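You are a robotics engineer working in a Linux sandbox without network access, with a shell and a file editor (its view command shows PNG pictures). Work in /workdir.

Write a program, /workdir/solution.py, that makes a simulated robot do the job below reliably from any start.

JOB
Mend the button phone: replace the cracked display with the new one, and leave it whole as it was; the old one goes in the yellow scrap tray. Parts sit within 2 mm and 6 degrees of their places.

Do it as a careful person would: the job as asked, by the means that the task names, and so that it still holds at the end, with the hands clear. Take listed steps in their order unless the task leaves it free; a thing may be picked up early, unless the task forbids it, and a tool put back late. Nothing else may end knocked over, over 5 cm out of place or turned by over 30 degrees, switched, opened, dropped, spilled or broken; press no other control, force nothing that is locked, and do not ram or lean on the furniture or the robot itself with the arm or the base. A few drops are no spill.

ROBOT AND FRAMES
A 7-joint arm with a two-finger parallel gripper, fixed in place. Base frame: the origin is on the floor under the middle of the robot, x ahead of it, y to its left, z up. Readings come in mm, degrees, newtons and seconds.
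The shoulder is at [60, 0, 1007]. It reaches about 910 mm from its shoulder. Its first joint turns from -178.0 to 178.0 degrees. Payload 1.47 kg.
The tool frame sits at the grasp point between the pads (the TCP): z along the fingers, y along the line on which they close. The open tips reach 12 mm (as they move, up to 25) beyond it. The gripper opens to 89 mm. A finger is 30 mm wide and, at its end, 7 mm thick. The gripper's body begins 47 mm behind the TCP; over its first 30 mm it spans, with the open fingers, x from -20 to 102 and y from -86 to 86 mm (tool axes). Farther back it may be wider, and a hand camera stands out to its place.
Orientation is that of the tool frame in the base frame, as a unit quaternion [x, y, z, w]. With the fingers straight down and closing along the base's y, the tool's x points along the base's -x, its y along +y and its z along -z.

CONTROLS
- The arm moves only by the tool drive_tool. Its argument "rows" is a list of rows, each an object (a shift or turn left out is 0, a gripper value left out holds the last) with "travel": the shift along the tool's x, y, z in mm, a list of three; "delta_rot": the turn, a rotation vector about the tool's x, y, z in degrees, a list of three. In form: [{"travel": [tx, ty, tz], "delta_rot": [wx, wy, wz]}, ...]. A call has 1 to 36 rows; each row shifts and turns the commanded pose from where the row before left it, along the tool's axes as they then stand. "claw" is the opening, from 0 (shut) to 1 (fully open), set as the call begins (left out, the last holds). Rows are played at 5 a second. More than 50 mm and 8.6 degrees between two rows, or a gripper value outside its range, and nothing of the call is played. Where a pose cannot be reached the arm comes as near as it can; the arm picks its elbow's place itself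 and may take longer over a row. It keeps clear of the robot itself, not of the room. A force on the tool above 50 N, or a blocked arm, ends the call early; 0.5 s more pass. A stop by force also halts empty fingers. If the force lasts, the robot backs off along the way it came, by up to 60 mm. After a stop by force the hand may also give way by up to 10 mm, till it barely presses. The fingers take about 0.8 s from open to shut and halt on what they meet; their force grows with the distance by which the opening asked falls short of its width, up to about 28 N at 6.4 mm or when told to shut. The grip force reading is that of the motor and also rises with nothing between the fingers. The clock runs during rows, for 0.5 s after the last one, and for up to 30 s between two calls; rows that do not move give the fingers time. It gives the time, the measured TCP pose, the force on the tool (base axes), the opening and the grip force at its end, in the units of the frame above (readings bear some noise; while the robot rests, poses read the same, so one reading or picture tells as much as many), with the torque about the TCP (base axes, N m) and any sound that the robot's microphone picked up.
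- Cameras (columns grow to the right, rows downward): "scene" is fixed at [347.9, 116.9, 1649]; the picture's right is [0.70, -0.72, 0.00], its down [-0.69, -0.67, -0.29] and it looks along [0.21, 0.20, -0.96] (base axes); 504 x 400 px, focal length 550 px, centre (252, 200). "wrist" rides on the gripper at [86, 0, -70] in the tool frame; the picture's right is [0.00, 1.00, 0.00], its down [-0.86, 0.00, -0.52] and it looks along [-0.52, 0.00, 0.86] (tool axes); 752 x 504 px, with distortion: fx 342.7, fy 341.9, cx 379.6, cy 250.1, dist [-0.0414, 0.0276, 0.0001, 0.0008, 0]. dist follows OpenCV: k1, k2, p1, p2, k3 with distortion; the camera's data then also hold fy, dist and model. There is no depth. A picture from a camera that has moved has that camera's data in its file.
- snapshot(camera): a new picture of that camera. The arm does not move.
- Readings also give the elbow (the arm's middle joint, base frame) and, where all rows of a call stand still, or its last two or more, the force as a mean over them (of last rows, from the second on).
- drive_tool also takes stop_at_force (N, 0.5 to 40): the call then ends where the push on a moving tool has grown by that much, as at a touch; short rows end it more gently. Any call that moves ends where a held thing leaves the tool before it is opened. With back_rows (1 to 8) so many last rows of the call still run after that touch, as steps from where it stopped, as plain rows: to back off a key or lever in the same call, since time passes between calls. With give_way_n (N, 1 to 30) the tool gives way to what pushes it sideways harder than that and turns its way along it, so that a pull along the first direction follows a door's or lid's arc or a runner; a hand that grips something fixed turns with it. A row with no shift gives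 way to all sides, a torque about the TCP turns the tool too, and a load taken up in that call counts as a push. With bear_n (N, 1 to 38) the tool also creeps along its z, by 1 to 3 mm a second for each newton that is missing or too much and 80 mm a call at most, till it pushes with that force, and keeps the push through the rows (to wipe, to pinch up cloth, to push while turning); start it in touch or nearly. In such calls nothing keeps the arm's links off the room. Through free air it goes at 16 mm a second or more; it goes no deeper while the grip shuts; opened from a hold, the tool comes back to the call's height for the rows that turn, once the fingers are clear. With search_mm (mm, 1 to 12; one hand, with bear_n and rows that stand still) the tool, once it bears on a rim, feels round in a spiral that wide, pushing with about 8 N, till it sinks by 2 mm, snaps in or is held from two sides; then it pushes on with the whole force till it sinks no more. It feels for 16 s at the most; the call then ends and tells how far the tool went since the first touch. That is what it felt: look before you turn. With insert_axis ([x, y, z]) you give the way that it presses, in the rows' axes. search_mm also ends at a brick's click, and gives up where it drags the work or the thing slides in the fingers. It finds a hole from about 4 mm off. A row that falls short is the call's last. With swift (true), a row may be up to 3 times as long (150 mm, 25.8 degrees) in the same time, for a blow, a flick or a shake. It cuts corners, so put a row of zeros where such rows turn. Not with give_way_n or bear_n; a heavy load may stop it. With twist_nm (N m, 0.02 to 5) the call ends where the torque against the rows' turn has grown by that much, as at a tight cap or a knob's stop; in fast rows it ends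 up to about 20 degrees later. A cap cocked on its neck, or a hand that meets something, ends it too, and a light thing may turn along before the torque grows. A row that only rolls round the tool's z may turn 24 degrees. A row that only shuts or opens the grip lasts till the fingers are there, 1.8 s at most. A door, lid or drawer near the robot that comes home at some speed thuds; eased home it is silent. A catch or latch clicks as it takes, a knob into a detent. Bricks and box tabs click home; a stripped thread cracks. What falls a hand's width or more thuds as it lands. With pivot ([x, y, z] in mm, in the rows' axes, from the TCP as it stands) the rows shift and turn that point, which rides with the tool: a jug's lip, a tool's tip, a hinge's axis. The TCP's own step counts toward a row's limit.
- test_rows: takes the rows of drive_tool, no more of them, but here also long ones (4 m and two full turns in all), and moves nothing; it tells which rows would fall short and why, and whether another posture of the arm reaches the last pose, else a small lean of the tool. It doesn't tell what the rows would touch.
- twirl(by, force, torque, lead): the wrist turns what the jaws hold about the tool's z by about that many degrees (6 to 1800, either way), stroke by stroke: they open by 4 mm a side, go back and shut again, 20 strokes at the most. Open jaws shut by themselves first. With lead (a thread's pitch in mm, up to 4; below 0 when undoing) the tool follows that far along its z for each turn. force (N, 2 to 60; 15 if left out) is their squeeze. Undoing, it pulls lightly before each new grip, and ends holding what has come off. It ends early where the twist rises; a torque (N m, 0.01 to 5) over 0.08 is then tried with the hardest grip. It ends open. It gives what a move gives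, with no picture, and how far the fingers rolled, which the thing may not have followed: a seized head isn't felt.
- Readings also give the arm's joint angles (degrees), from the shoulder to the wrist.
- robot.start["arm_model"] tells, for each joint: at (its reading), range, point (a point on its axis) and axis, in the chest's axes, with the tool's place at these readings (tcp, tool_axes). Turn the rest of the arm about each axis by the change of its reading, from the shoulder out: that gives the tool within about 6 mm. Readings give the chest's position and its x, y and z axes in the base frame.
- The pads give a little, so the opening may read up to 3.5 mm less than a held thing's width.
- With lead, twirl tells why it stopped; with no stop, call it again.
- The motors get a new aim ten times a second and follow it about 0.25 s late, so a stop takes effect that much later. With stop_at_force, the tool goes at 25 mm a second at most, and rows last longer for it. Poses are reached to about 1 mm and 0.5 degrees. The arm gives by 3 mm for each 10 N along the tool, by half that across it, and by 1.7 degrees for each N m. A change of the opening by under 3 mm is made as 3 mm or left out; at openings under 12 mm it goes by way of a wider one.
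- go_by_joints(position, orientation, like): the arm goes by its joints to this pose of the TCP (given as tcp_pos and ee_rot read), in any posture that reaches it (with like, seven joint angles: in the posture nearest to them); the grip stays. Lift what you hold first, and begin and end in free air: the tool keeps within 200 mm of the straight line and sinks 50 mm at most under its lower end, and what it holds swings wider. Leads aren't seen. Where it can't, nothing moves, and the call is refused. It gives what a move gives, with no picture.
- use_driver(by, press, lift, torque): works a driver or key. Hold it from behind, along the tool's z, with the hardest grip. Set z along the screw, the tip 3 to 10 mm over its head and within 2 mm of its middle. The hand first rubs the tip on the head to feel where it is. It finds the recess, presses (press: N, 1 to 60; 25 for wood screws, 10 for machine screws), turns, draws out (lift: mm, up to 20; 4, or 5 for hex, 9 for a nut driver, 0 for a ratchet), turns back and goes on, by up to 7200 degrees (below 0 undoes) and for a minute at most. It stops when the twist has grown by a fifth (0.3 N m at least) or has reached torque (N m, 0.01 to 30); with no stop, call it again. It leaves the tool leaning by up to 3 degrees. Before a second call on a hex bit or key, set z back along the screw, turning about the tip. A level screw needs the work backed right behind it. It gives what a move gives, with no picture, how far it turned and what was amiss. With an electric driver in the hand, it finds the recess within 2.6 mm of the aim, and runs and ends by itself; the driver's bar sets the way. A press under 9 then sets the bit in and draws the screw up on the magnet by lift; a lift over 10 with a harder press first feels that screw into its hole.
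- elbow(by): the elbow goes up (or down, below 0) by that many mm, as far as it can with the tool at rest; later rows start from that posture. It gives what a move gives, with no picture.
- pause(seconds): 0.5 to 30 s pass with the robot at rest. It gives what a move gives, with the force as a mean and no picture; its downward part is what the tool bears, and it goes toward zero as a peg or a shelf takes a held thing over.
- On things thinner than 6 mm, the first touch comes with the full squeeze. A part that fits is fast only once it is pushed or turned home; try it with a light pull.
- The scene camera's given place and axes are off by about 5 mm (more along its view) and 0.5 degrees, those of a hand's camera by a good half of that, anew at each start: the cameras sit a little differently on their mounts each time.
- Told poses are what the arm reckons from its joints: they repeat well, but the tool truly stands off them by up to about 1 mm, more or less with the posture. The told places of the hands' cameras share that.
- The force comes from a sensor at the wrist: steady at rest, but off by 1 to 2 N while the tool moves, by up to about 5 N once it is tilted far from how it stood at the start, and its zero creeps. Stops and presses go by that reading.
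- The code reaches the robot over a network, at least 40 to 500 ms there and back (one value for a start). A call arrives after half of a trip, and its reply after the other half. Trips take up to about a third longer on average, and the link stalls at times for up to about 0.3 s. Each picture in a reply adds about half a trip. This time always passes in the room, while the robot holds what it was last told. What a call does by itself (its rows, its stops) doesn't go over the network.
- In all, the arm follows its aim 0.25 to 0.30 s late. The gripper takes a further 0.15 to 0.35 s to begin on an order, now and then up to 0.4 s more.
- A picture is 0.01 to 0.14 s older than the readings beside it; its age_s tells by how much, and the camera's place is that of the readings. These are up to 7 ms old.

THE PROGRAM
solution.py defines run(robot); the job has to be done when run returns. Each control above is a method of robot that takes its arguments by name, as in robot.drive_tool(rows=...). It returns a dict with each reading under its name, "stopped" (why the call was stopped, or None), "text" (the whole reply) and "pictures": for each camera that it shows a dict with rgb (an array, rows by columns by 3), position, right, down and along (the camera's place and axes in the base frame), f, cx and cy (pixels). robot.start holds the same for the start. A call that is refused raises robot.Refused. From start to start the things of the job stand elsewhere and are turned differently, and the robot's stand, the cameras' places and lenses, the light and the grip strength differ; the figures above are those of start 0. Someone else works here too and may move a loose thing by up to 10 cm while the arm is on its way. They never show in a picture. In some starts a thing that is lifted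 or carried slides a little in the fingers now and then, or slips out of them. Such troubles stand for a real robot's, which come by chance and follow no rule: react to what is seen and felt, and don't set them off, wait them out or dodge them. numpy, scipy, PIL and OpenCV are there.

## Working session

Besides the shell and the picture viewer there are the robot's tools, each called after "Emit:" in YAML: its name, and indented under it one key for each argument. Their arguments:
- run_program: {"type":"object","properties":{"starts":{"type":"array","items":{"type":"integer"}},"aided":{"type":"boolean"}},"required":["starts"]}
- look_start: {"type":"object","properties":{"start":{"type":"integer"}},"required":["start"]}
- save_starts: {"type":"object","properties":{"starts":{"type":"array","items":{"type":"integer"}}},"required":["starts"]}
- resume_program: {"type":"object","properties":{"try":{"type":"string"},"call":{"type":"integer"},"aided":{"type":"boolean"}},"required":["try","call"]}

Start 0 reads:
t: 0.0
tcp_pos: [335.4, 146.8, 1022.8]
ee_rot: [0.0, 1.0, 0.0, 0.0]
ft_force: [0.0, 0.0, 0.0]
wrist_torque: [0.0, 0.0, 0.0]
grip_width: 88.8
finger_force: 0.1
joint angles: [61.2, -37.2, -25.5, 137.1, -15.5, 77.8, -136.2]
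elbow: [13.0, -133.2, 1268.9]
chest position: [0.1, -0.1, 1007.0]
chest axes: [[1.0, -0.0002, 0.0], [0.0002, 1.0, 0.0], [0.0, 0.0, 1.0]]
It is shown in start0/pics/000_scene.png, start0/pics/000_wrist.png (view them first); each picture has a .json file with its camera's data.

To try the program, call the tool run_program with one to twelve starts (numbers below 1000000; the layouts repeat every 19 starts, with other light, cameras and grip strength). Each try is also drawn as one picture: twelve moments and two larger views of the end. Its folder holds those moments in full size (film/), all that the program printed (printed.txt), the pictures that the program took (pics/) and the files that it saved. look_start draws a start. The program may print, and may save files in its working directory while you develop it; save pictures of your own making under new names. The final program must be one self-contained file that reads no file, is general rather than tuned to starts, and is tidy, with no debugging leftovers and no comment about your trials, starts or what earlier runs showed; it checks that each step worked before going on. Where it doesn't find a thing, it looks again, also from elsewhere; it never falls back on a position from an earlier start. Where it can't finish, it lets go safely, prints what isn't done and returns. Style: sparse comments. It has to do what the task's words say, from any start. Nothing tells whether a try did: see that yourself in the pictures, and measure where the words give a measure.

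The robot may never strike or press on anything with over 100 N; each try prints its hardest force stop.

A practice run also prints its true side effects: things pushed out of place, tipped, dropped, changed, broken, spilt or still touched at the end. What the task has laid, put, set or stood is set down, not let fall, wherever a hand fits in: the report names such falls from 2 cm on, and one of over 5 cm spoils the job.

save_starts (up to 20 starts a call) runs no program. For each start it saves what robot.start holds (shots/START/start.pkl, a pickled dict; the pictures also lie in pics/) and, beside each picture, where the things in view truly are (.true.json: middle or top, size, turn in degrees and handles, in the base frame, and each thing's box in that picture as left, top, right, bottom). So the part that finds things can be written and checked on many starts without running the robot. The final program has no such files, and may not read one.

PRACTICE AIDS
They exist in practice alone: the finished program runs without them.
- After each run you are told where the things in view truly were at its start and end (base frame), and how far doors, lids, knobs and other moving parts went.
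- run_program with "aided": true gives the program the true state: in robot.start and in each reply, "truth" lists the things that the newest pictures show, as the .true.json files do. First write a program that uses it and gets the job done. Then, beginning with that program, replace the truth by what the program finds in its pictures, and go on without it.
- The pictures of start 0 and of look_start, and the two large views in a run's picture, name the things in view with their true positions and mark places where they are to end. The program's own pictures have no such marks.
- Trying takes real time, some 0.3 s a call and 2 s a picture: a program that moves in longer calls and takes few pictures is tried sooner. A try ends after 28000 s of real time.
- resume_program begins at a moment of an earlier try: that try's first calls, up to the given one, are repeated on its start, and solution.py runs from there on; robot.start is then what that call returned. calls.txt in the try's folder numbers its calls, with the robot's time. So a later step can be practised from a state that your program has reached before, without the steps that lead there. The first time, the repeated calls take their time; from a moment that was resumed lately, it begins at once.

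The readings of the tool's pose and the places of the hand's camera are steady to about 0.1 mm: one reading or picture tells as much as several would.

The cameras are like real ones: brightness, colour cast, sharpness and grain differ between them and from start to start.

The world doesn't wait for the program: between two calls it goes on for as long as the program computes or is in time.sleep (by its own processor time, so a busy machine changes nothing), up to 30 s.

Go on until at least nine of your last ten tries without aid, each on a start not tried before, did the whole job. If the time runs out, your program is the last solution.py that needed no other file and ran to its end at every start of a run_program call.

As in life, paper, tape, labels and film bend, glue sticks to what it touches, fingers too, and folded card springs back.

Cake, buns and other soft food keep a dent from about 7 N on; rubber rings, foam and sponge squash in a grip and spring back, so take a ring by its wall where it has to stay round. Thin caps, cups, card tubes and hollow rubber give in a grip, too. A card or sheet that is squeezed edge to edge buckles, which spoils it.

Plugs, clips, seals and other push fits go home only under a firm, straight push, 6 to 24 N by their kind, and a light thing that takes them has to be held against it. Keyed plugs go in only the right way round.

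View /workdir/start0/pics/000_scene.png

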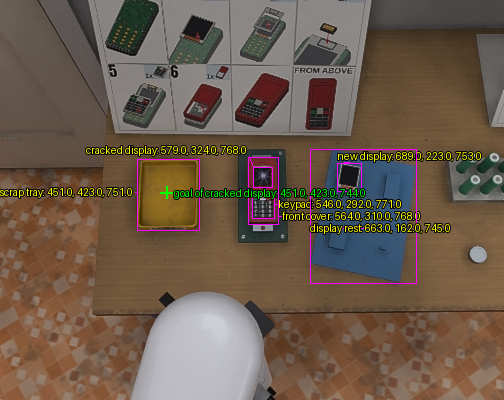

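View /workdir/start0/pics/000_wrist.png

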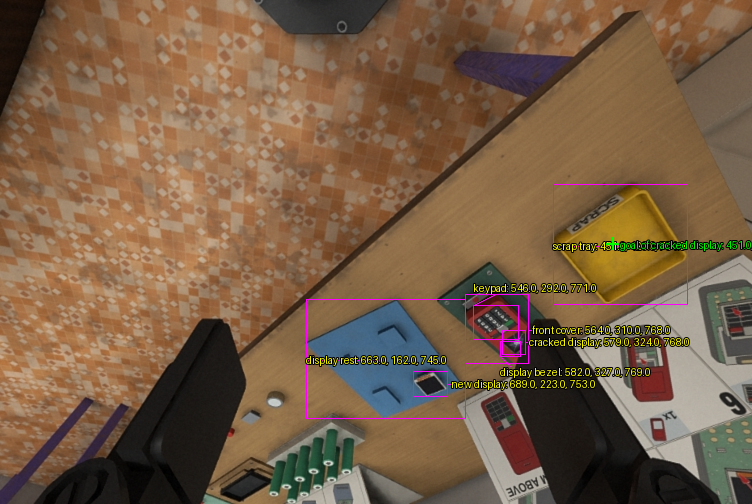

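```bash
cd /workdir; ls -laR . | head -50; cat start0/pics/*.json; nproc; free -g; python3 -c "import cv2, numpy, scipy; print(cv2.__version__, numpy.__version__, scipy.__version__)"
```

```text
.:
total 16
drwxr-xr-x  4 agent agent 4096 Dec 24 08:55 .
drwxr-xr-x 22 root  root  4096 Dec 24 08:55 ..
drwxr-xr-x  2 agent agent 4096 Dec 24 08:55 pics
drwxr-xr-x  3 agent agent 4096 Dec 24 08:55 start0

./pics:
total 8
drwxr-xr-x 2 agent agent 4096 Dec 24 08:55 .
drwxr-xr-x 4 agent agent 4096 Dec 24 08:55 ..

./start0:
total 12
drwxr-xr-x 3 agent agent 4096 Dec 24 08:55 .
drwxr-xr-x 4 agent agent 4096 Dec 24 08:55 ..
drwxr-xr-x 2 agent agent 4096 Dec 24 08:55 pics

./start0/pics:
total 820
drwxr-xr-x 2 agent agent   4096 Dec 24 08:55 .
drwxr-xr-x 3 agent agent   4096 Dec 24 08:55 ..
-rw-r--r-- 1 agent agent    195 Jan  1  1970 000_scene.json
-rw-r--r-- 1 agent agent 265445 Jan  1  1970 000_scene.png
-rw-r--r-- 1 agent agent    269 Jan  1  1970 000_wrist.json
-rw-r--r-- 1 agent agent 553614 Jan  1  1970 000_wrist.png
{"position": [347.9, 116.9, 1649.0], "right": [0.6954, -0.7186, 0.0], "down": [-0.688, -0.6658, -0.2887], "along": [0.2075, 0.2008, -0.9574], "f": 549.5, "cx": 252.0, "cy": 200.0, "age_s": 0.018}{"position": [247.9, 146.6, 1093.1], "right": [0.001, 1.0, 0.0002], "down": [0.8549, -0.001, 0.5188], "along": [0.5188, -0.0003, -0.8549], "f": 342.7, "cx": 379.6, "cy": 250.1, "fy": 341.9, "dist": [-0.0414, 0.0276, 0.0001, 0.0008, 0], "model": "radial", "age_s": 0.03}2
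               total        used        free      shared  buff/cache   available
Mem:               3           0           3           0           0           3
Swap:              0           0           0
4.12.0 2.3.5 1.16.1
```

Emit:
save_starts:
  starts: [0,1,2,3,4,5,6,7,8,9,10,11,12,13,14,15,16,17,18]

```text
shots/0: start.pkl, pics/000_scene.true.json, pics/000_wrist.true.json
shots/1: start.pkl, pics/000_scene.true.json, pics/000_wrist.true.json
shots/2: start.pkl, pics/000_scene.true.json, pics/000_wrist.true.json
shots/3: start.pkl, pics/000_scene.true.json, pics/000_wrist.true.json
shots/4: start.pkl, pics/000_scene.true.json, pics/000_wrist.true.json
shots/5: start.pkl, pics/000_scene.true.json, pics/000_wrist.true.json
shots/6: start.pkl, pics/000_scene.true.json, pics/000_wrist.true.json
shots/7: start.pkl, pics/000_scene.true.json, pics/000_wrist.true.json
shots/8: start.pkl, pics/000_scene.true.json, pics/000_wrist.true.json
shots/9: start.pkl, pics/000_scene.true.json, pics/000_wrist.true.json
shots/10: start.pkl, pics/000_scene.true.json, pics/000_wrist.true.json
shots/11: start.pkl, pics/000_scene.true.json, pics/000_wrist.true.json
shots/12: start.pkl, pics/000_scene.true.json, pics/000_wrist.true.json
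shots/13: start.pkl, pics/000_scene.true.json, pics/000_wrist.true.json
shots/14: start.pkl, pics/000_scene.true.json, pics/000_wrist.true.json
shots/15: start.pkl, pics/000_scene.true.json, pics/000_wrist.true.json
shots/16: start.pkl, pics/000_scene.true.json, pics/000_wrist.true.json
shots/17: start.pkl, pics/000_scene.true.json, pics/000_wrist.true.json
shots/18: start.pkl, pics/000_scene.true.json, pics/000_wrist.true.json
```

Emit:
look_start:
  start: 1

```text
t: 0.0
tcp_pos: [374.7, 173.0, 1003.4]
ee_rot: [0.0, 1.0, 0.0, 0.0]
ft_force: [0.0, 0.0, 0.0]
wrist_torque: [0.0, 0.0, 0.0]
grip_width: 88.9
finger_force: 0.1
joint angles: [57.3, -25.3, -24.4, 133.0, -10.8, 70.5, -141.3]
elbow: [34.0, -80.9, 1291.9]
chest position: [-0.1, 0.1, 1007.0]
chest axes: [[1.0, -0.0002, 0.0], [0.0002, 1.0, 0.0], [0.0, 0.0, 1.0]]
pictures: runs/002_start1/pics/000_scene.png, runs/002_start1/pics/000_wrist.png
```

```bash
cd /workdir; cat shots/0/pics/000_scene.true.json; echo; cat shots/0/pics/000_wrist.true.json; echo; python3 -c "
import pickle
d=pickle.load(open('shots/0/start.pkl','rb'))
for k,v in d.items():
    if k!='pictures': print(k,v)
print({k:{a:(b if a!='rgb' else b.shape) for a,b in v.items()} for k,v in d['pictures'].items()})
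"
python3 -c "
import cv2, numpy as np
ims=[cv2.imread(f'/workdir/shots/{i}/pics/000_scene.png') for i in range(19)]
print([i.shape for i in ims])
ims.append(ims[0]*0)
for k in range(4):
    s=ims[k*6:k*6+6]
    while len(s)<6: s.append(ims[0]*0)
    cv2.imwrite(f'/workdir/pics/sc{k}.png',np.vstack([np.hstack(s[:3]),np.hstack(s[3:])]))
"
```

```text
{"time_s": 0.0, "things": [{"name": "new display", "centre": [689.0, 223.0, 753.0], "size": [34.0, 44.0, 3.0], "yaw": -58.0, "tilt": 0, "foot_top_z": [751.0, 754.0], "box": [337, 163, 361, 191]}, {"name": "display bezel", "centre": [582.0, 327.0, 769.0], "size": [37.0, 56.0, 5.0], "yaw": -45.0, "tilt": 0, "foot_top_z": [766.0, 771.0]}, {"name": "keypad", "centre": [546.0, 292.0, 771.0], "size": [40.0, 53.0, 10.0], "yaw": -45.0, "tilt": 0, "foot_top_z": [766.0, 776.0], "box": [252, 192, 274, 218]}, {"name": "front cover", "centre": [564.0, 310.0, 768.0], "size": [49.0, 113.0, 13.0], "yaw": -45.0, "tilt": 0, "foot_top_z": [762.0, 775.0], "box": [248, 157, 278, 224]}, {"name": "cracked display", "centre": [579.0, 324.0, 768.0], "size": [34.0, 44.0, 3.0], "yaw": -45.0, "tilt": 0, "foot_top_z": [766.0, 769.0], "box": [253, 167, 272, 187]}, {"name": "yellow scrap tray", "top": [451.0, 423.0, 744.0], "size": [92.0, 112.0], "yaw": -45.0}, {"name": "scrap tray", "centre": [451.0, 423.0, 751.0], "size": [100.0, 120.0, 22.0], "yaw": -45.0, "tilt": 0, "foot_top_z": [740.0, 762.0], "box": [137, 159, 199, 230]}, {"name": "display rest", "centre": [663.0, 162.0, 745.0], "size": [150.0, 210.0, 11.0], "yaw": -58.0, "tilt": 0, "foot_top_z": [740.0, 751.0], "box": [310, 149, 416, 283]}]}
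{"time_s": 0.0, "things": [{"name": "new display", "centre": [689.0, 223.0, 753.0], "size": [34.0, 44.0, 3.0], "yaw": -58.0, "tilt": 0, "foot_top_z": [751.0, 754.0], "box": [413, 371, 447, 396]}, {"name": "display bezel", "centre": [582.0, 327.0, 769.0], "size": [37.0, 56.0, 5.0], "yaw": -45.0, "tilt": 0, "foot_top_z": [766.0, 771.0], "box": [500, 341, 520, 356]}, {"name": "keypad", "centre": [546.0, 292.0, 771.0], "size": [40.0, 53.0, 10.0], "yaw": -45.0, "tilt": 0, "foot_top_z": [766.0, 776.0], "box": [473, 305, 518, 339]}, {"name": "front cover", "centre": [564.0, 310.0, 768.0], "size": [49.0, 113.0, 13.0], "yaw": -45.0, "tilt": 0, "foot_top_z": [762.0, 775.0], "box": [465, 294, 528, 363]}, {"name": "cracked display", "centre": [579.0, 324.0, 768.0], "size": [34.0, 44.0, 3.0], "yaw": -45.0, "tilt": 0, "foot_top_z": [766.0, 769.0], "box": [502, 330, 525, 354]}, {"name": "yellow scrap tray", "top": [451.0, 423.0, 744.0], "size": [92.0, 112.0], "yaw": -45.0}, {"name": "scrap tray", "centre": [451.0, 423.0, 751.0], "size": [100.0, 120.0, 22.0], "yaw": -45.0, "tilt": 0, "foot_top_z": [740.0, 762.0], "box": [553, 184, 687, 304]}, {"name": "display rest", "centre": [663.0, 162.0, 745.0], "size": [150.0, 210.0, 11.0], "yaw": -58.0, "tilt": 0, "foot_top_z": [740.0, 751.0], "box": [306, 299, 465, 418]}]}
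stopped None
text t: 0.0
tcp_pos: [335.4, 146.8, 1022.8]
ee_rot: [0.0, 1.0, 0.0, 0.0]
ft_force: [0.0, 0.0, 0.0]
wrist_torque: [0.0, 0.0, 0.0]
grip_width: 88.8
finger_force: 0.1
joint angles: [61.2, -37.2, -25.5, 137.1, -15.5, 77.8, -136.2]
elbow: [13.0, -133.2, 1268.9]
chest position: [0.1, -0.1, 1007.0]
chest axes: [[1.0, -0.0002, 0.0], [0.0002, 1.0, 0.0], [0.0, 0.0, 1.0]]
t 0.0
tcp_pos [335.4, 146.8, 1022.8]
ee_rot [0.0, 1.0, 0.0, 0.0]
ft_force [0.0, 0.0, 0.0]
wrist_torque [0.0, 0.0, 0.0]
grip_width 88.8
finger_force 0.1
joint angles [61.2, -37.2, -25.5, 137.1, -15.5, 77.8, -136.2]
elbow [13.0, -133.2, 1268.9]
chest position [0.1, -0.1, 1007.0]
chest axes [[1.0, -0.0002, 0.0], [0.0002, 1.0, 0.0], [0.0, 0.0, 1.0]]
arm_model {'at': [61.24, -37.22, -25.53, 137.06, -15.52, 77.81, -136.2], 'range': [[-175.0, 175.0], [-116.0, 118.0], [-175.0, 175.0], [-3.0, 181.0], [-175.0, 175.0], [-95.0, 178.0], [-175.0, 175.0]], 'point': [[60.0, 0.0, 0.0], [60.0, 0.0, 0.0], [-25.3, -155.4, 233.3], [12.7, -133.2, 262.0], [280.2, 94.3, 262.7], [280.2, 94.3, 262.7], [335.1, 146.8, 165.7]], 'axis': [[0.0, 0.0, 1.0], [-0.8766, 0.4811, 0.0], [-0.291, -0.5303, 0.7963], [-0.6259, 0.735, 0.2607], [0.706, 0.676, -0.211], [-0.6917, 0.7221, -0.0009], [0.0006, -0.0006, -1.0]], 'slides': [False, False, False, False, False, False, False], 'tcp': [335.2, 146.7, 15.9], 'tool_axes': [[-1.0, 0.0006, -0.0006], [0.0006, 1.0, -0.0006], [0.0006, -0.0006, -1.0]]}
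{'scene': {'position': array([ 347.9,  116.9, 1649. ]), 'right': array([ 0.6954, -0.7186,  0.    ]), 'down': array([-0.688 , -0.6658, -0.2887]), 'along': array([ 0.2075,  0.2008, -0.9574]), 'f': 549.5, 'cx': 252.0, 'cy': 200.0, 'age_s': 0.018, 'rgb': (400, 504, 3)}, 'wrist': {'position': array([ 247.9,  146.6, 1093.1]), 'right': array([1.e-03, 1.e+00, 2.e-04]), 'down': array([ 0.8549, -0.001 ,  0.5188]), 'along': array([ 5.188e-01, -3.000e-04, -8.549e-01]), 'f': 342.7, 'cx': 379.6, 'cy': 250.1, 'fy': 341.9, 'dist': array([-0.0414,  0.0276,  0.0001,  0.0008,  0.    ]), 'model': 'radial', 'age_s': 0.03, 'rgb': (504, 752, 3)}}
[(400, 504, 3), (400, 504, 3), (400, 504, 3), (400, 504, 3), (400, 504, 3), (400, 504, 3), (400, 504, 3), (400, 504, 3), (400, 504, 3), (400, 504, 3), (400, 504, 3), (400, 504, 3), (400, 504, 3), (400, 504, 3), (400, 504, 3), (400, 504, 3), (400, 504, 3), (400, 504, 3), (400, 504, 3)]
```

View /workdir/runs/002_start1/pics/000_scene.png

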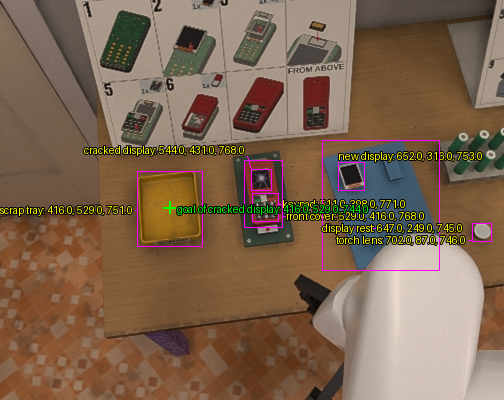

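View /workdir/pics/sc0.png

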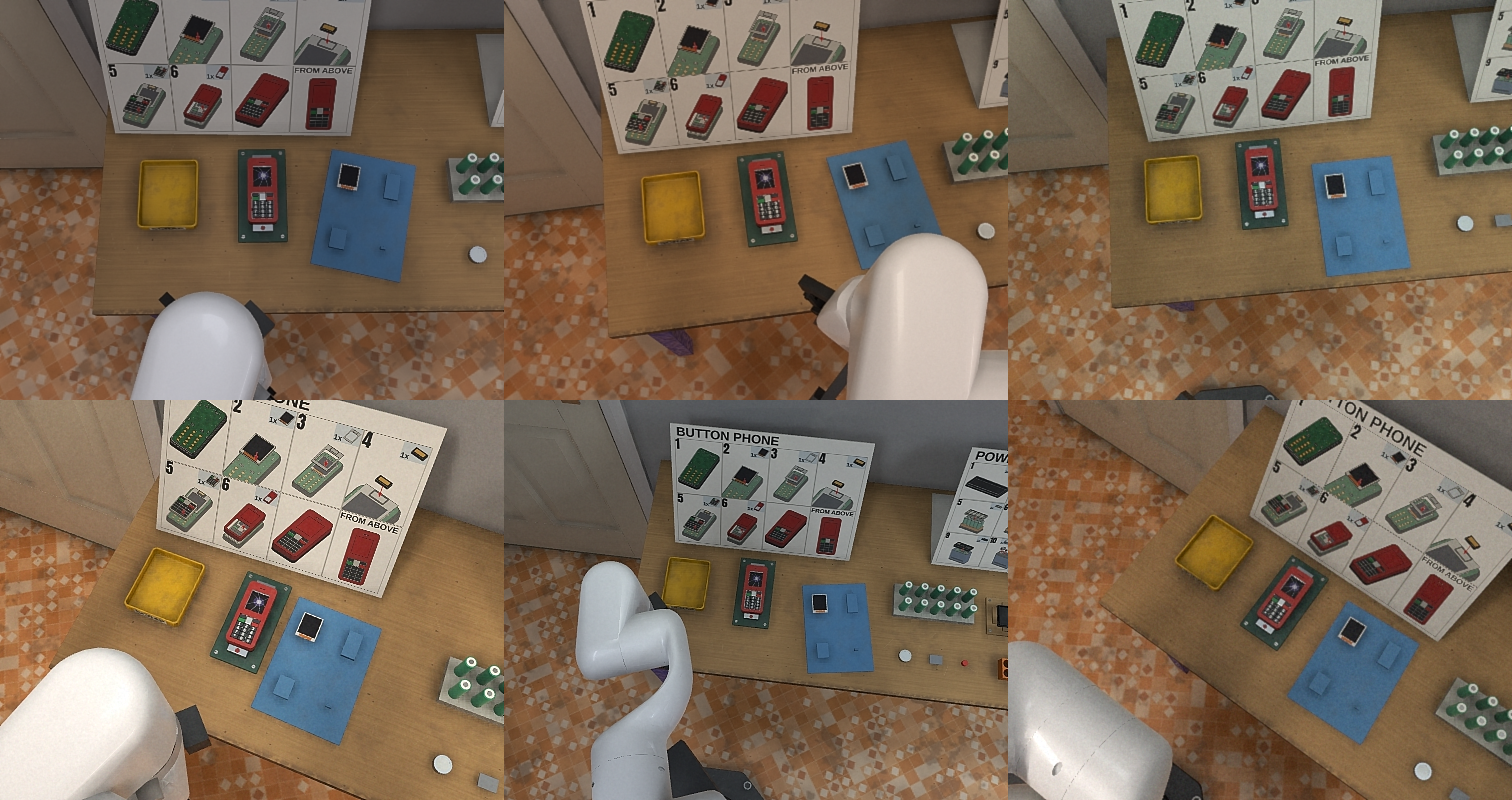

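View /workdir/pics/sc1.png

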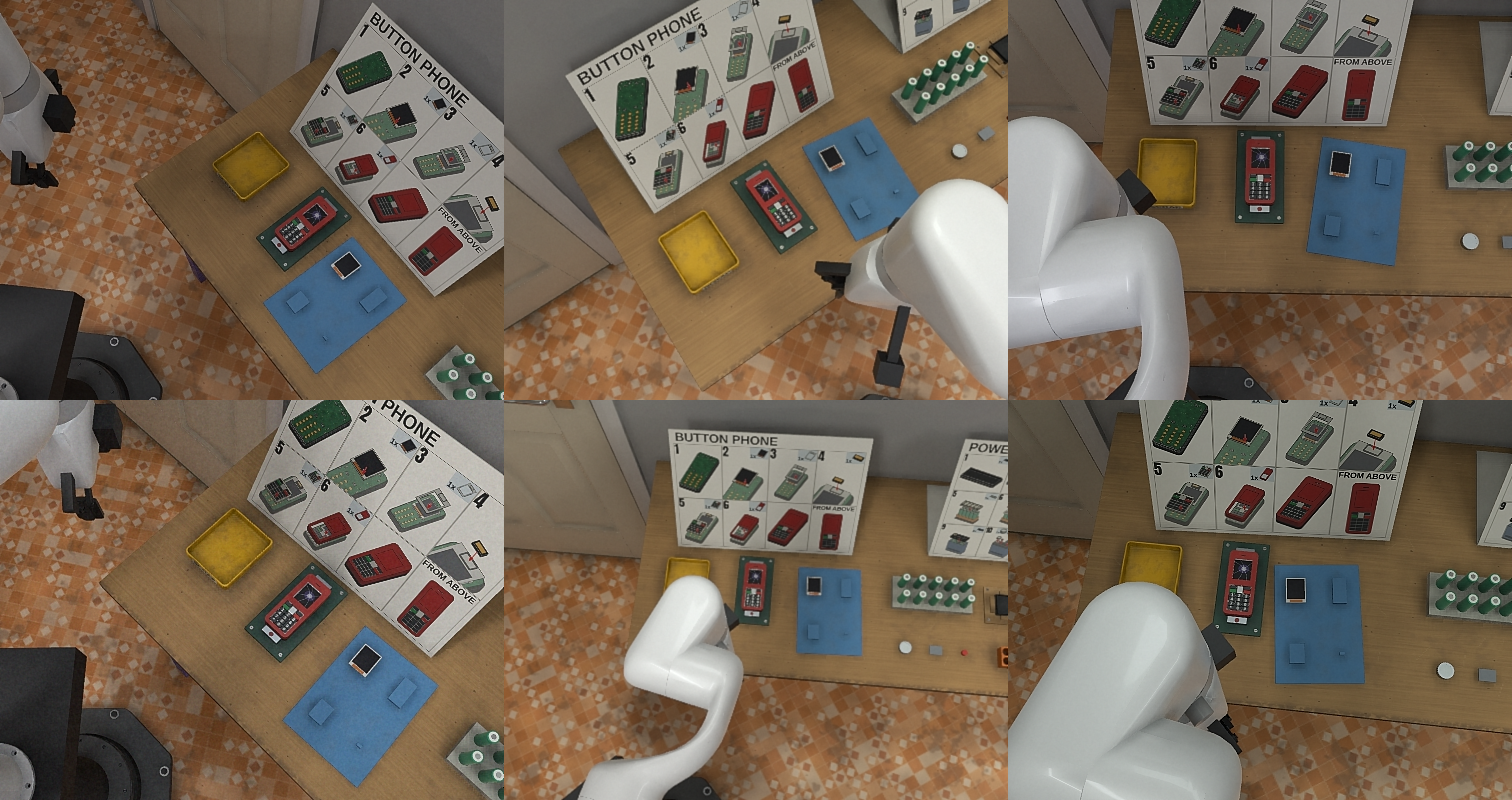

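View /workdir/pics/sc2.png

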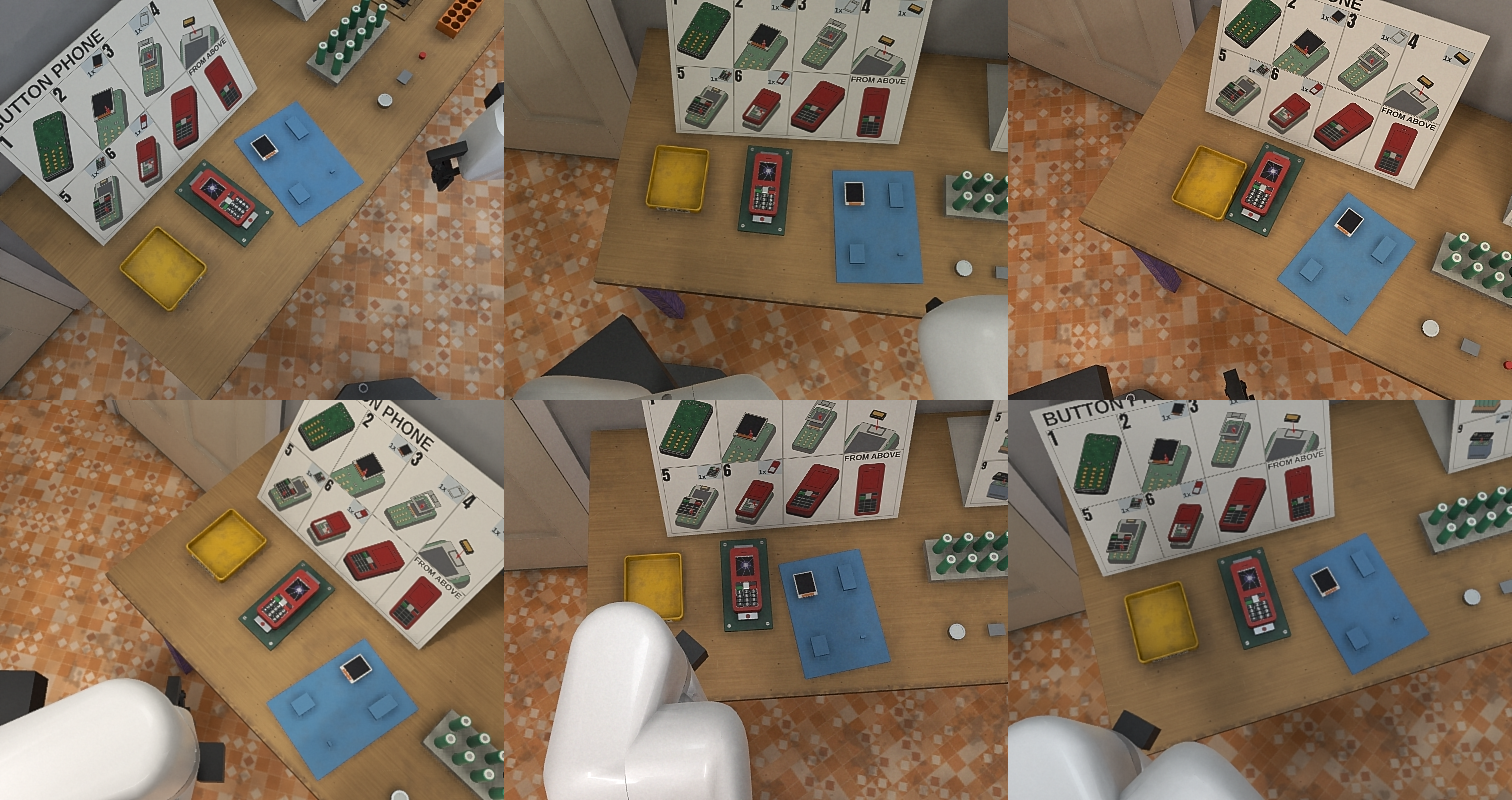

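```bash
cd /workdir; python3 -c "
import json,pickle
for i in range(19):
    d=pickle.load(open(f'shots/{i}/start.pkl','rb'))
    T={}
    for c in ('scene','wrist'):
        for t in json.load(open(f'shots/{i}/pics/000_{c}.true.json'))['things']: T[t['name']]=t
    print(i,d['tcp_pos'],d['ee_rot'],d['chest position'],d['joint angles'],d['pictures']['scene']['position'],d['pictures']['scene']['f'],d['pictures']['wrist']['f'])
    print('    ',' | '.join(f\"{n}:{t.get('centre',t.get('top'))} {t['yaw']}\" for n,t in T.items() if n not in('display bezel','keypad','cracked display','yellow scrap tray')))
"
```

```text
0 [335.4, 146.8, 1022.8] [0.0, 1.0, 0.0, 0.0] [0.1, -0.1, 1007.0] [61.2, -37.2, -25.5, 137.1, -15.5, 77.8, -136.2] [ 347.9  116.9 1649. ] 549.5 342.7
     new display:[689.0, 223.0, 753.0] -58.0 | front cover:[564.0, 310.0, 768.0] -45.0 | scrap tray:[451.0, 423.0, 751.0] -45.0 | display rest:[663.0, 162.0, 745.0] -58.0
1 [374.7, 173.0, 1003.4] [0.0, 1.0, 0.0, 0.0] [-0.1, 0.1, 1007.0] [57.3, -25.3, -24.4, 133.0, -10.8, 70.5, -141.3] [ 240.8  216.9 1625.6] 549.5 342.7
     new display:[652.0, 316.0, 753.0] -39.0 | front cover:[529.0, 416.0, 768.0] -45.0 | display rest:[647.0, 249.0, 745.0] -39.0 | torch lens:[702.0, 87.0, 746.0] -45.0 | scrap tray:[416.0, 529.0, 751.0] -45.0
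2 [119.8, 490.3, 1015.6] [0.0, 1.0, -0.001, 0.0] [0.0, -0.0, 1007.2] [82.4, 3.2, 0.7, 105.1, 0.0, 71.8, -97.0] [ 308.4  159.1 1707.5] 549.5 342.7
     new display:[609.0, 237.0, 753.0] -44.0 | front cover:[529.0, 345.0, 768.0] -45.0 | scrap tray:[416.0, 458.0, 751.0] -45.0
3 [338.9, 134.2, 1011.8] [0.001, 1.0, 0.0, 0.0] [0.0, 0.1, 1007.1] [59.4, -37.8, -26.3, 139.0, -16.3, 76.4, -138.0] [ 397.7   25.4 1613.6] 549.5 342.7
     new display:[611.0, 294.0, 753.0] -47.0 | front cover:[529.0, 345.0, 768.0] -45.0 | display rest:[597.0, 229.0, 745.0] -47.0 | scrap tray:[416.0, 458.0, 751.0] -45.0
4 [233.4, 362.0, 1010.0] [0.001, 1.0, 0.0, 0.0] [0.0, -0.2, 1007.2] [65.6, -14.5, -1.1, 124.9, -0.3, 69.6, -115.3] [ 230.    56.1 1972.6] 549.5 342.7
     new display:[594.0, 264.0, 753.0] -36.0 | front cover:[494.0, 380.0, 768.0] -45.0 | scrap tray:[381.0, 493.0, 751.0] -45.0
5 [458.9, -61.9, 1022.2] [0.0, 1.0, 0.0, 0.0] [-0.1, -0.1, 1007.0] [-96.0, -49.4, 62.4, 119.4, 42.3, 89.3, 134.5] [ 404.6   83.  1706.4] 549.5 342.7
     new display:[602.0, 303.0, 753.0] -43.0 | front cover:[494.0, 380.0, 768.0] -45.0 | torch lens:[667.0, 51.0, 746.0] -45.0 | port cover:[716.0, 2.0, 744.0] -45.0 | power button:[762.0, -44.0, 745.0] -45.0 | round cell:[813.0, 62.0, 776.0] -45.0 | display rest:[592.0, 237.0, 745.0] -43.0
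6 [186.1, 361.5, 1011.2] [0.0, 1.0, 0.0, 0.0] [0.0, -0.1, 1007.1] [71.7, -18.2, -0.8, 128.1, -0.3, 70.1, -109.0] [ 501.5   50.8 1633.1] 508.0 342.7
     new display:[644.0, 312.0, 753.0] -48.0 | front cover:[564.0, 380.0, 768.0] -45.0 | scrap tray:[451.0, 493.0, 751.0] -45.0
7 [313.7, 293.8, 1018.5] [0.001, 1.0, 0.0, 0.0] [0.1, -0.1, 1007.0] [48.1, -17.3, 1.0, 126.1, 0.3, 71.2, -131.0] [ 172.9  415.8 1639.7] 512.4 342.7
     new display:[605.0, 359.0, 753.0] -53.0 | front cover:[494.0, 451.0, 768.0] -45.0 | display rest:[584.0, 295.0, 745.0] -53.0 | scrap tray:[381.0, 564.0, 751.0] -45.0
8 [260.2, 297.4, 1038.0] [-0.002, 1.0, 0.0, 0.002] [0.2, -0.0, 1007.0] [56.2, -23.6, 0.0, 128.2, -0.2, 75.2, -124.1] [ 290.1  113.2 1648.5] 549.5 342.7
     new display:[607.0, 226.0, 753.0] -53.0 | front cover:[494.0, 310.0, 768.0] -45.0 | scrap tray:[381.0, 423.0, 751.0] -45.0 | button phone leaflet:[637.0, 435.0, 873.0] -44.0
9 [255.7, 360.0, 1021.7] [0.0, 1.0, 0.0, 0.0] [0.1, -0.1, 1007.0] [62.4, -13.1, -0.8, 121.7, -0.2, 71.4, -118.4] [ 458.6  -26.5 1630.4] 549.5 342.7
     new display:[635.0, 186.0, 753.0] -43.0 | front cover:[529.0, 274.0, 768.0] -45.0 | scrap tray:[416.0, 387.0, 751.0] -45.0 | button phone leaflet:[663.0, 408.0, 873.0] -45.0
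10 [442.4, 193.8, 1065.8] [0.0, 1.0, 0.0, 0.0] [0.0, -0.2, 1007.1] [64.5, -12.1, -33.6, 111.2, -6.8, 78.9, -147.2] [ 377.8   -5.3 1979. ] 549.5 342.7
     new display:[747.0, 224.0, 753.0] -43.0 | front cover:[635.0, 310.0, 768.0] -45.0 | scrap tray:[522.0, 423.0, 751.0] -45.0 | display rest:[738.0, 158.0, 745.0] -43.0
11 [431.6, 203.4, 1069.3] [0.0, 1.0, 0.0, 0.001] [0.1, 0.1, 1007.0] [65.6, -13.1, -32.6, 111.6, -7.2, 79.5, -145.0] [ 446.9  104.  1658.9] 549.5 342.7
     new display:[668.0, 280.0, 753.0] -39.0 | front cover:[600.0, 345.0, 768.0] -45.0 | display rest:[663.0, 213.0, 745.0] -39.0 | scrap tray:[487.0, 458.0, 751.0] -45.0
12 [459.2, 56.9, 1050.7] [0.001, 1.0, 0.0, 0.0] [-0.1, 0.1, 1007.0] [90.4, -41.8, -59.8, 116.0, -35.2, 88.6, -140.4] [ 245.   356.8 1642.6] 525.6 342.7
     new display:[661.0, 295.0, 753.0] -61.0 | front cover:[564.0, 380.0, 768.0] -45.0 | display rest:[631.0, 235.0, 745.0] -61.0 | torch lens:[738.0, 51.0, 746.0] -45.0
13 [437.0, -151.6, 1098.7] [0.001, 1.0, 0.0, 0.0] [0.1, 0.0, 1007.2] [-45.6, -14.7, 20.2, 109.6, 5.1, 84.2, 153.5] [ 257.5  -35.3 1682.4] 549.5 342.7
     new display:[610.0, 129.0, 753.0] -39.0 | front cover:[494.0, 239.0, 768.0] -45.0 | torch lens:[667.0, -90.0, 746.0] -45.0 | display rest:[605.0, 63.0, 745.0] -39.0
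14 [378.9, 16.8, 1101.2] [0.0, 1.0, 0.001, 0.0] [0.1, -0.2, 1007.0] [63.1, -43.7, -38.0, 121.3, -25.2, 95.1, -148.7] [ 394.8   67.  1676.5] 549.5 342.7
     new display:[645.0, 302.0, 753.0] -59.0 | front cover:[529.0, 416.0, 768.0] -45.0
15 [461.4, 36.0, 1043.1] [0.001, 1.0, 0.0, 0.0] [-0.1, 0.0, 1007.1] [88.4, -43.5, -60.4, 117.1, -36.8, 88.4, -142.2] [ 543.9   -2.  1632. ] 530.1 342.7
     new display:[715.0, 225.0, 753.0] -56.0 | front cover:[600.0, 345.0, 768.0] -45.0 | display rest:[691.0, 162.0, 745.0] -56.0 | torch lens:[773.0, 16.0, 746.0] -45.0
16 [377.5, 330.2, 1003.9] [0.0, 1.0, 0.0, 0.0] [0.1, 0.0, 1007.2] [45.1, -3.4, 1.0, 114.7, 0.1, 68.8, -133.9] [ 381.8  212.5 1666.4] 549.5 342.7
     new display:[665.0, 335.0, 753.0] -37.0 | front cover:[600.0, 416.0, 768.0] -45.0 | scrap tray:[487.0, 529.0, 751.0] -45.0 | display rest:[663.0, 269.0, 745.0] -37.0
17 [184.3, 423.2, 1030.2] [0.001, 1.0, 0.001, 0.0] [0.1, 0.1, 1006.8] [71.9, -7.3, 1.6, 114.5, 0.2, 72.7, -106.5] [ 247.1  308.6 1639.1] 549.5 342.7
     new display:[573.0, 355.0, 753.0] -34.0 | front cover:[494.0, 451.0, 768.0] -45.0 | scrap tray:[381.0, 564.0, 751.0] -45.0
18 [379.6, 135.4, 1101.2] [-0.001, 1.0, 0.001, 0.0] [0.1, 0.1, 1007.0] [70.1, -32.1, -33.8, 118.4, -17.1, 89.1, -139.4] [ 127.8  309.5 1642.7] 488.9 342.7
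     new display:[574.0, 283.0, 753.0] -61.0 | front cover:[423.0, 380.0, 768.0] -45.0 | display rest:[545.0, 223.0, 745.0] -61.0 | torch lens:[596.0, 51.0, 746.0] -45.0 | round cell:[666.0, 138.0, 776.0] -45.0
```

```bash
mkdir -p /workdir/dev; cd /workdir; cat > dev/base.py <<'EOF'
import numpy as np, cv2, pickle
from scipy.spatial.transform import Rotation as Rot

def rz(a):
    return Rot.from_euler('z', a, degrees=True).as_matrix()
DOWN = np.diag([-1., 1., -1.])
def tool(yaw, pitch=0., roll=0.):
    """yaw: the thing's yaw (its y axis points away from the robot)."""
    return rz(yaw + 90) @ DOWN @ Rot.from_euler('yx', [pitch, roll], degrees=True).as_matrix()

class Arm:
    def __init__(s, robot):
        s.r = robot; s.upd(robot.start); s.n = 0
    def upd(s, d):
        s.d = d
        if 'tcp_pos' in d:
            s.p = np.array(d['tcp_pos'], float); s.R = Rot.from_quat(d['ee_rot']).as_matrix()
        if 'truth' in d:
            if not hasattr(s, 'T'): s.T = {}
            tr = d['truth']
            for t in (tr['things'] if isinstance(tr, dict) else tr): s.T[t['name']] = t
        return d
    def rows(s, p, R=None, step=45., rstep=8.):
        R = s.R if R is None else R
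        dp = np.array(p, float) - s.p
        rv = Rot.from_matrix(s.R.T @ R).as_rotvec()
        n = int(max(1, np.ceil(np.linalg.norm(dp) / step), np.ceil(np.degrees(np.linalg.norm(rv)) / rstep)))
        n = min(n, 34)
        out = []
        for i in range(n):
            Ri = s.R @ Rot.from_rotvec(rv * i / n).as_matrix()
            out.append({'travel': (Ri.T @ dp / n).tolist(), 'delta_rot': np.degrees(rv / n).tolist()})
        return out
    def move(s, p, R=None, step=45., still=0, tag='', **kw):
        d = s.upd(s.r.drive_tool(rows=s.rows(p, R, step) + [{'travel': [0, 0, 0]}] * still, **kw))
        s.say(tag + ' err ' + str(np.round(s.p - p, 1)))
        return d
    def grip(s, mm, n=1):
        d = s.upd(s.r.drive_tool(rows=[{'travel': [0, 0, 0]}] * n, claw=float(np.clip(mm / 88.9, 0, 1))))
        s.say(f'grip {mm}')
        return d
    def say(s, tag):
        d = s.d
        extra = [l for l in d['text'].split('\n') if l.split(':')[0] not in ('t', 'tcp_pos', 'ee_rot', 'ft_force', 'wrist_torque', 'grip_width', 'finger_force', 'joint angles', 'elbow', 'chest position', 'chest axes', 'truth')]
        print(tag, 't', d.get('t'), d.get('tcp_pos'), 'F', d.get('ft_force'), 'M', d.get('wrist_torque'), 'w', d.get('grip_width'), d.get('finger_force'), d.get('stopped'), extra)
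    def snap(s, name, cam='wrist'):
        d = s.upd(s.r.snapshot(camera=cam))
        pic = dict(d['pictures'][cam]); pic['tcp'] = s.p; pic['R'] = s.R; pic['truth'] = d.get('truth'); pic['w'] = d.get('grip_width')
        pickle.dump(pic, open(name + '.pkl', 'wb'))
        return pic
EOF
cat > dev/e1.py <<'EOF'
def run(robot):
    a = Arm(robot)
    print(robot.start['truth'])
    c = np.array(a.T['front cover']['centre']); yaw = a.T['front cover']['yaw']
    P = lambda x, y, z: c * [1, 1, 0] + rz(yaw) @ [x, y, z]
    def look(cam, pitch, name, dy=0):
        R = tool(yaw + dy, pitch)
        d = a.move(cam - R @ [86, 0, -70], R, tag=name)
        print(list(d.keys()), list(d['pictures'].keys()))
        a.snap(name)
        print(a.d['text'])
    look(P(0, -20, 1020), -25, 'leaf0')
    look(P(-90, 50, 1010), -20, 'leaf1')
    look(P(90, 50, 1010), -20, 'leaf2')
    look(P(90, 15, 900), -10, 'leaf3')
    look(P(-90, 15, 900), -10, 'leaf4')
    look(P(0, -60, 900), 0, 'ph0')
    look(P(0, -60, 865), 0, 'ph1')
    look(P(0, -110, 865), 0, 'ph2')
    look(P(0, -10, 910), 30, 'ph3')
    look(P(-70, 0, 900), 0, 'ph4a', -90)
    look(P(-70, 0, 865), 0, 'ph4', -90)
    look(P(-110, 0, 830), -25, 'ph5', -90)
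    look(P(0, -60, 940), 0, 'ph6')
    c = np.array(a.T['display rest']['centre']); yaw = a.T['display rest']['yaw']
    look(P(0, -80, 900), 0, 'mat0')
    look(P(-35, 0, 845), 0, 'mat1')
    look(P(0, -110, 845), 0, 'mat2')
EOF
cat dev/base.py dev/e1.py > solution.py
```

```text
(no output)
```

Emit:
run_program:
  starts: [0]
  aided: true

```text
start 0: the program ran to its end; ended at 32 s after 32 calls; force stops 0; side effects: none; picture: runs/003_start0/film.png
truly, at the start (base frame, mm): new display middle [689.0, 223.0, 753.0], turned -58.0 degrees; display bezel middle [582.0, 327.0, 769.0], turned -45.0 degrees; keypad middle [546.0, 292.0, 771.0], turned -45.0 degrees; front cover middle [564.0, 310.0, 768.0], turned -45.0 degrees; cracked display middle [579.0, 324.0, 768.0], turned -45.0 degrees; yellow scrap tray top [451.0, 423.0, 744.0], turned -45.0 degrees; scrap tray middle [451.0, 423.0, 751.0], turned -45.0 degrees; display rest middle [663.0, 162.0, 745.0], turned -58.0 degrees
truly, at the end (base frame, mm): new display middle [689.0, 223.0, 753.0], turned -58.0 degrees; keypad middle [546.0, 292.0, 771.0], turned -45.0 degrees; front cover middle [564.0, 310.0, 768.0], turned -45.0 degrees; cracked display middle [579.0, 324.0, 768.0], turned -45.0 degrees; yellow scrap tray top [451.0, 423.0, 744.0], turned -45.0 degrees; display rest middle [663.0, 162.0, 745.0], turned -58.0 degrees; round cell middle [808.0, 68.0, 776.0], turned -45.0 degrees; round cell middle [834.0, 95.0, 776.0], turned -45.0 degrees; round cell middle [833.0, 42.0, 776.0], turned -45.0 degrees; round cell middle [860.0, 69.0, 776.0], turned -45.0 degrees; cell rack middle [872.0, 30.0, 749.0], turned -45.0 degrees; round cell middle [885.0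, 44.0, 776.0], turned -45.0 degrees; scrap tray middle [451.0, 423.0, 751.0], turned -45.0 degrees; button phone leaflet middle [678.0, 492.0, 873.0], turned -46.0 degrees
on', 'chest axes', 'truth', 'pictures'] []
taken
ph4 err [-0.2  0.4 -1.2] t 20.7 [575.1, 299.1, 793.8] F [-0.2, -0.1, -0.1] M [0.01, 0.0, -0.01] w 88.8 0.0 None ["joints allow a turn about the tool's z of: [250.0, -100.0]"]
['stopped', 'text', 't', 'tcp_pos', 'ee_rot', 'ft_force', 'wrist_torque', 'grip_width', 'finger_force', 'joint angles', 'elbow', "joints allow a turn about the tool's z of", 'chest position', 'chest axes', 'truth', 'pictures'] []
taken
ph5 err [0.7 0.1 1.2] t 22.4 [563.0, 311.8, 804.1] F [0.1, -0.3, 0.0] M [0.04, 0.04, 0.01] w 88.8 0.1 None ["joints allow a turn about the tool's z of: [230.0, -120.0]"]
['stopped', 'text', 't', 'tcp_pos', 'ee_rot', 'ft_force', 'wrist_torque', 'grip_width', 'finger_force', 'joint angles', 'elbow', "joints allow a turn about the tool's z of", 'chest position', 'chest axes', 'truth', 'pictures'] []
taken
ph6 err [-0.2 -0.2  0.5] t 25.6 [582.2, 328.2, 870.5] F [0.1, -0.4, 0.1] M [0.06, 0.03, -0.01] w 88.8 0.0 None ["joints allow a turn about the tool's z of: [340.0, -10.0]"]
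['stopped', 'text', 't', 'tcp_pos', 'ee_rot', 'ft_force', 'wrist_torque', 'grip_width', 'finger_force', 'joint angles', 'elbow', "joints allow a turn about the tool's z of", 'chest position', 'chest axes', 'truth', 'pictures'] []
taken
mat0 err [0.6 0.6 0.8] t 27.4 [668.7, 165.8, 830.8] F [0.0, 0.2, -0.5] M [-0.02, 0.01, -0.01] w 88.8 0.1 None ["joints allow a turn about the tool's z of: [360.0, -10.0]"]
['stopped', 'text', 't', 'tcp_pos', 'ee_rot', 'ft_force', 'wrist_torque', 'grip_width', 'finger_force', 'joint angles', 'elbow', "joints allow a turn about the tool's z of", 'chest position', 'chest axes', 'truth', 'pictures'] []
taken
mat1 err [ 0.4 -2.1  0.3] t 29.7 [717.8, 235.2, 775.3] F [0.1, -0.2, 0.0] M [0.03, 0.02, -0.01] w 88.8 0.0 None ["joints allow a turn about the tool's z of: [340.0, 0.0]"]
['stopped', 'text', 't', 'tcp_pos', 'ee_rot', 'ft_force', 'wrist_torque', 'grip_width', 'finger_force', 'joint angles', 'elbow', "joints allow a turn about the tool's z of", 'chest position', 'chest axes', 'truth', 'pictures'] []
taken
mat2 err [-0.2  1.9 -0.8] t 31.9 [642.4, 151.2, 774.2] F [0.0, -0.3, -0.1] M [0.04, 0.01, 0.0] w 88.8 0.1 None ["joints allow a turn about the tool's z of: [340.0, -10.0]"]
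['stopped', 'text', 't', 'tcp_pos', 'ee_rot', 'ft_force', 'wrist_torque', 'grip_width', 'finger_force', 'joint angles', 'elbow', "joints allow a turn about the tool's z of", 'chest position', 'chest axes', 'truth', 'pictures'] []
taken
```

```bash
cd /workdir/runs/003_start0; ls -R . | head -90; grep -v "^\['stopped\|^taken" printed.txt | cut -c1-250; cat calls.txt | cut -c1-200 | head
```

```text
.:
calls.txt
film
film.png
leaf0.pkl
leaf1.pkl
leaf2.pkl
leaf3.pkl
leaf4.pkl
mat0.pkl
mat1.pkl
mat2.pkl
ph0.pkl
ph1.pkl
ph2.pkl
ph3.pkl
ph4.pkl
ph4a.pkl
ph5.pkl
ph6.pkl
pics
printed.txt
solution.py

./film:
00_0s.png
01_6s.png
02_6s.png
03_12s.png
04_12s.png
05_20s.png
06_20s.png
07_26s.png
08_26s.png
09_32s.png
10_32s.png
11_32s.png

./pics:
000_scene.json
000_scene.png
000_wrist.json
000_wrist.png
002_wrist.json
002_wrist.png
004_wrist.json
004_wrist.png
007_wrist.json
007_wrist.png
009_wrist.json
009_wrist.png
011_wrist.json
011_wrist.png
014_wrist.json
014_wrist.png
016_wrist.json
016_wrist.png
018_wrist.json
018_wrist.png
020_wrist.json
020_wrist.png
023_wrist.json
023_wrist.png
025_wrist.json
025_wrist.png
027_wrist.json
027_wrist.png
030_wrist.json
030_wrist.png
032_wrist.json
032_wrist.png
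034_wrist.json
034_wrist.png
037_wrist.json
037_wrist.png
[{'name': 'new display', 'centre': [689.0, 223.0, 753.0], 'size': [34.0, 44.0, 3.0], 'yaw': -58.0, 'tilt': 0, 'foot_top_z': [751.0, 754.0]}, {'name': 'display bezel', 'centre': [582.0, 327.0, 769.0], 'size': [37.0, 56.0, 5.0], 'yaw': -45.0, 'tilt': 0
leaf0 err [-0.6  0.5 -1.4] t 3.3 [625.3, 372.4, 991.5] F [0.2, 0.1, 0.3] M [-0.03, 0.0, 0.0] w 88.8 0.1 None ["joints allow a turn about the tool's z of: [350.0, -10.0]"]
leaf1 err [  5.4 -34.4   7.2] t 4.9 [615.2, 448.7, 980.8] F [0.1, -0.1, -0.1] M [0.01, -0.01, 0.0] w 88.8 0.2 None ['out of reach, approached as far as the arm can: row 3 (row 3: joint 1 at its end (1 is at the shoulder); short by 34.0 mm and 1.0 deg
leaf2 err [-66.2  50.1   4.3] t 6.1 [670.9, 405.9, 977.9] F [0.3, -0.1, -0.1] M [0.03, 0.0, 0.03] w 88.8 0.1 None ['out of reach, approached as far as the arm can: row 2 (row 2: joint 1 at its end (1 is at the shoulder); short by 5.0 mm and 0.0 degre
leaf3 err [-0.6 -1.3  0.1] t 8.4 [706.1, 324.1, 846.1] F [0.0, -0.1, 0.1] M [0.02, -0.01, -0.01] w 88.8 0.1 None ["joints allow a turn about the tool's z of: [350.0, 0.0]"]
leaf4 err [ 45.8 -46.2   0.3] t 10.9 [625.2, 406.5, 846.3] F [0.2, 0.0, 0.0] M [0.01, 0.02, 0.0] w 88.8 0.1 None ['out of reach, approached as far as the arm can: row 4 (row 4: joint 1 at its end (1 is at the shoulder); short by 28.0 mm and 0.0 degre
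ph0 err [ 0.4 -0.6 -0.4] t 12.5 [582.8, 327.8, 829.6] F [0.0, 0.1, -0.4] M [-0.01, 0.02, -0.01] w 88.8 0.1 None ["joints allow a turn about the tool's z of: [340.0, -10.0]"]
ph1 err [-0.6  0.4  0.8] t 13.6 [581.8, 328.8, 795.8] F [0.0, -0.3, -0.1] M [0.06, -0.01, 0.01] w 88.8 0.1 None ["joints allow a turn about the tool's z of: [330.0, -10.0]"]
ph2 err [-0.5  0.3 -0.4] t 14.8 [546.5, 293.3, 794.6] F [0.1, -0.2, 0.2] M [0.02, 0.02, -0.02] w 88.8 0.1 None ["joints allow a turn about the tool's z of: [330.0, -20.0]"]
ph3 err [-16.9 -19.4  -6. ] t 16.2 [567.9, 311.4, 800.4] F [0.4, -0.5, 0.2] M [0.07, 0.07, -0.03] w 88.8 0.0 None ['out of reach, approached as far as the arm can: row 3 (row 3: joint 1 at its end (1 is at the shoulder); short by 13.0 mm and 7.0 degr
ph4a err [ 0.1 -0.4  0.6] t 19.6 [575.4, 298.3, 830.6] F [0.3, -0.1, 0.0] M [0.03, 0.04, -0.01] w 88.8 0.0 None ["joints allow a turn about the tool's z of: [260.0, -100.0]"]
ph4 err [-0.2  0.4 -1.2] t 20.7 [575.1, 299.1, 793.8] F [-0.2, -0.1, -0.1] M [0.01, 0.0, -0.01] w 88.8 0.0 None ["joints allow a turn about the tool's z of: [250.0, -100.0]"]
ph5 err [0.7 0.1 1.2] t 22.4 [563.0, 311.8, 804.1] F [0.1, -0.3, 0.0] M [0.04, 0.04, 0.01] w 88.8 0.1 None ["joints allow a turn about the tool's z of: [230.0, -120.0]"]
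ph6 err [-0.2 -0.2  0.5] t 25.6 [582.2, 328.2, 870.5] F [0.1, -0.4, 0.1] M [0.06, 0.03, -0.01] w 88.8 0.0 None ["joints allow a turn about the tool's z of: [340.0, -10.0]"]
mat0 err [0.6 0.6 0.8] t 27.4 [668.7, 165.8, 830.8] F [0.0, 0.2, -0.5] M [-0.02, 0.01, -0.01] w 88.8 0.1 None ["joints allow a turn about the tool's z of: [360.0, -10.0]"]
mat1 err [ 0.4 -2.1  0.3] t 29.7 [717.8, 235.2, 775.3] F [0.1, -0.2, 0.0] M [0.03, 0.02, -0.01] w 88.8 0.0 None ["joints allow a turn about the tool's z of: [340.0, 0.0]"]
mat2 err [-0.2  1.9 -0.8] t 31.9 [642.4, 151.2, 774.2] F [0.0, -0.3, -0.1] M [0.04, 0.01, 0.0] w 88.8 0.1 None ["joints allow a turn about the tool's z of: [340.0, -10.0]"]
1 3.3 s drive_tool
2 3.4 s snapshot
3 4.9 s drive_tool
4 5.0 s snapshot
5 6.1 s drive_tool
6 6.1 s snapshot
7 8.4 s drive_tool
8 8.5 s snapshot
9 10.9 s drive_tool
10 11.0 s snapshot
```

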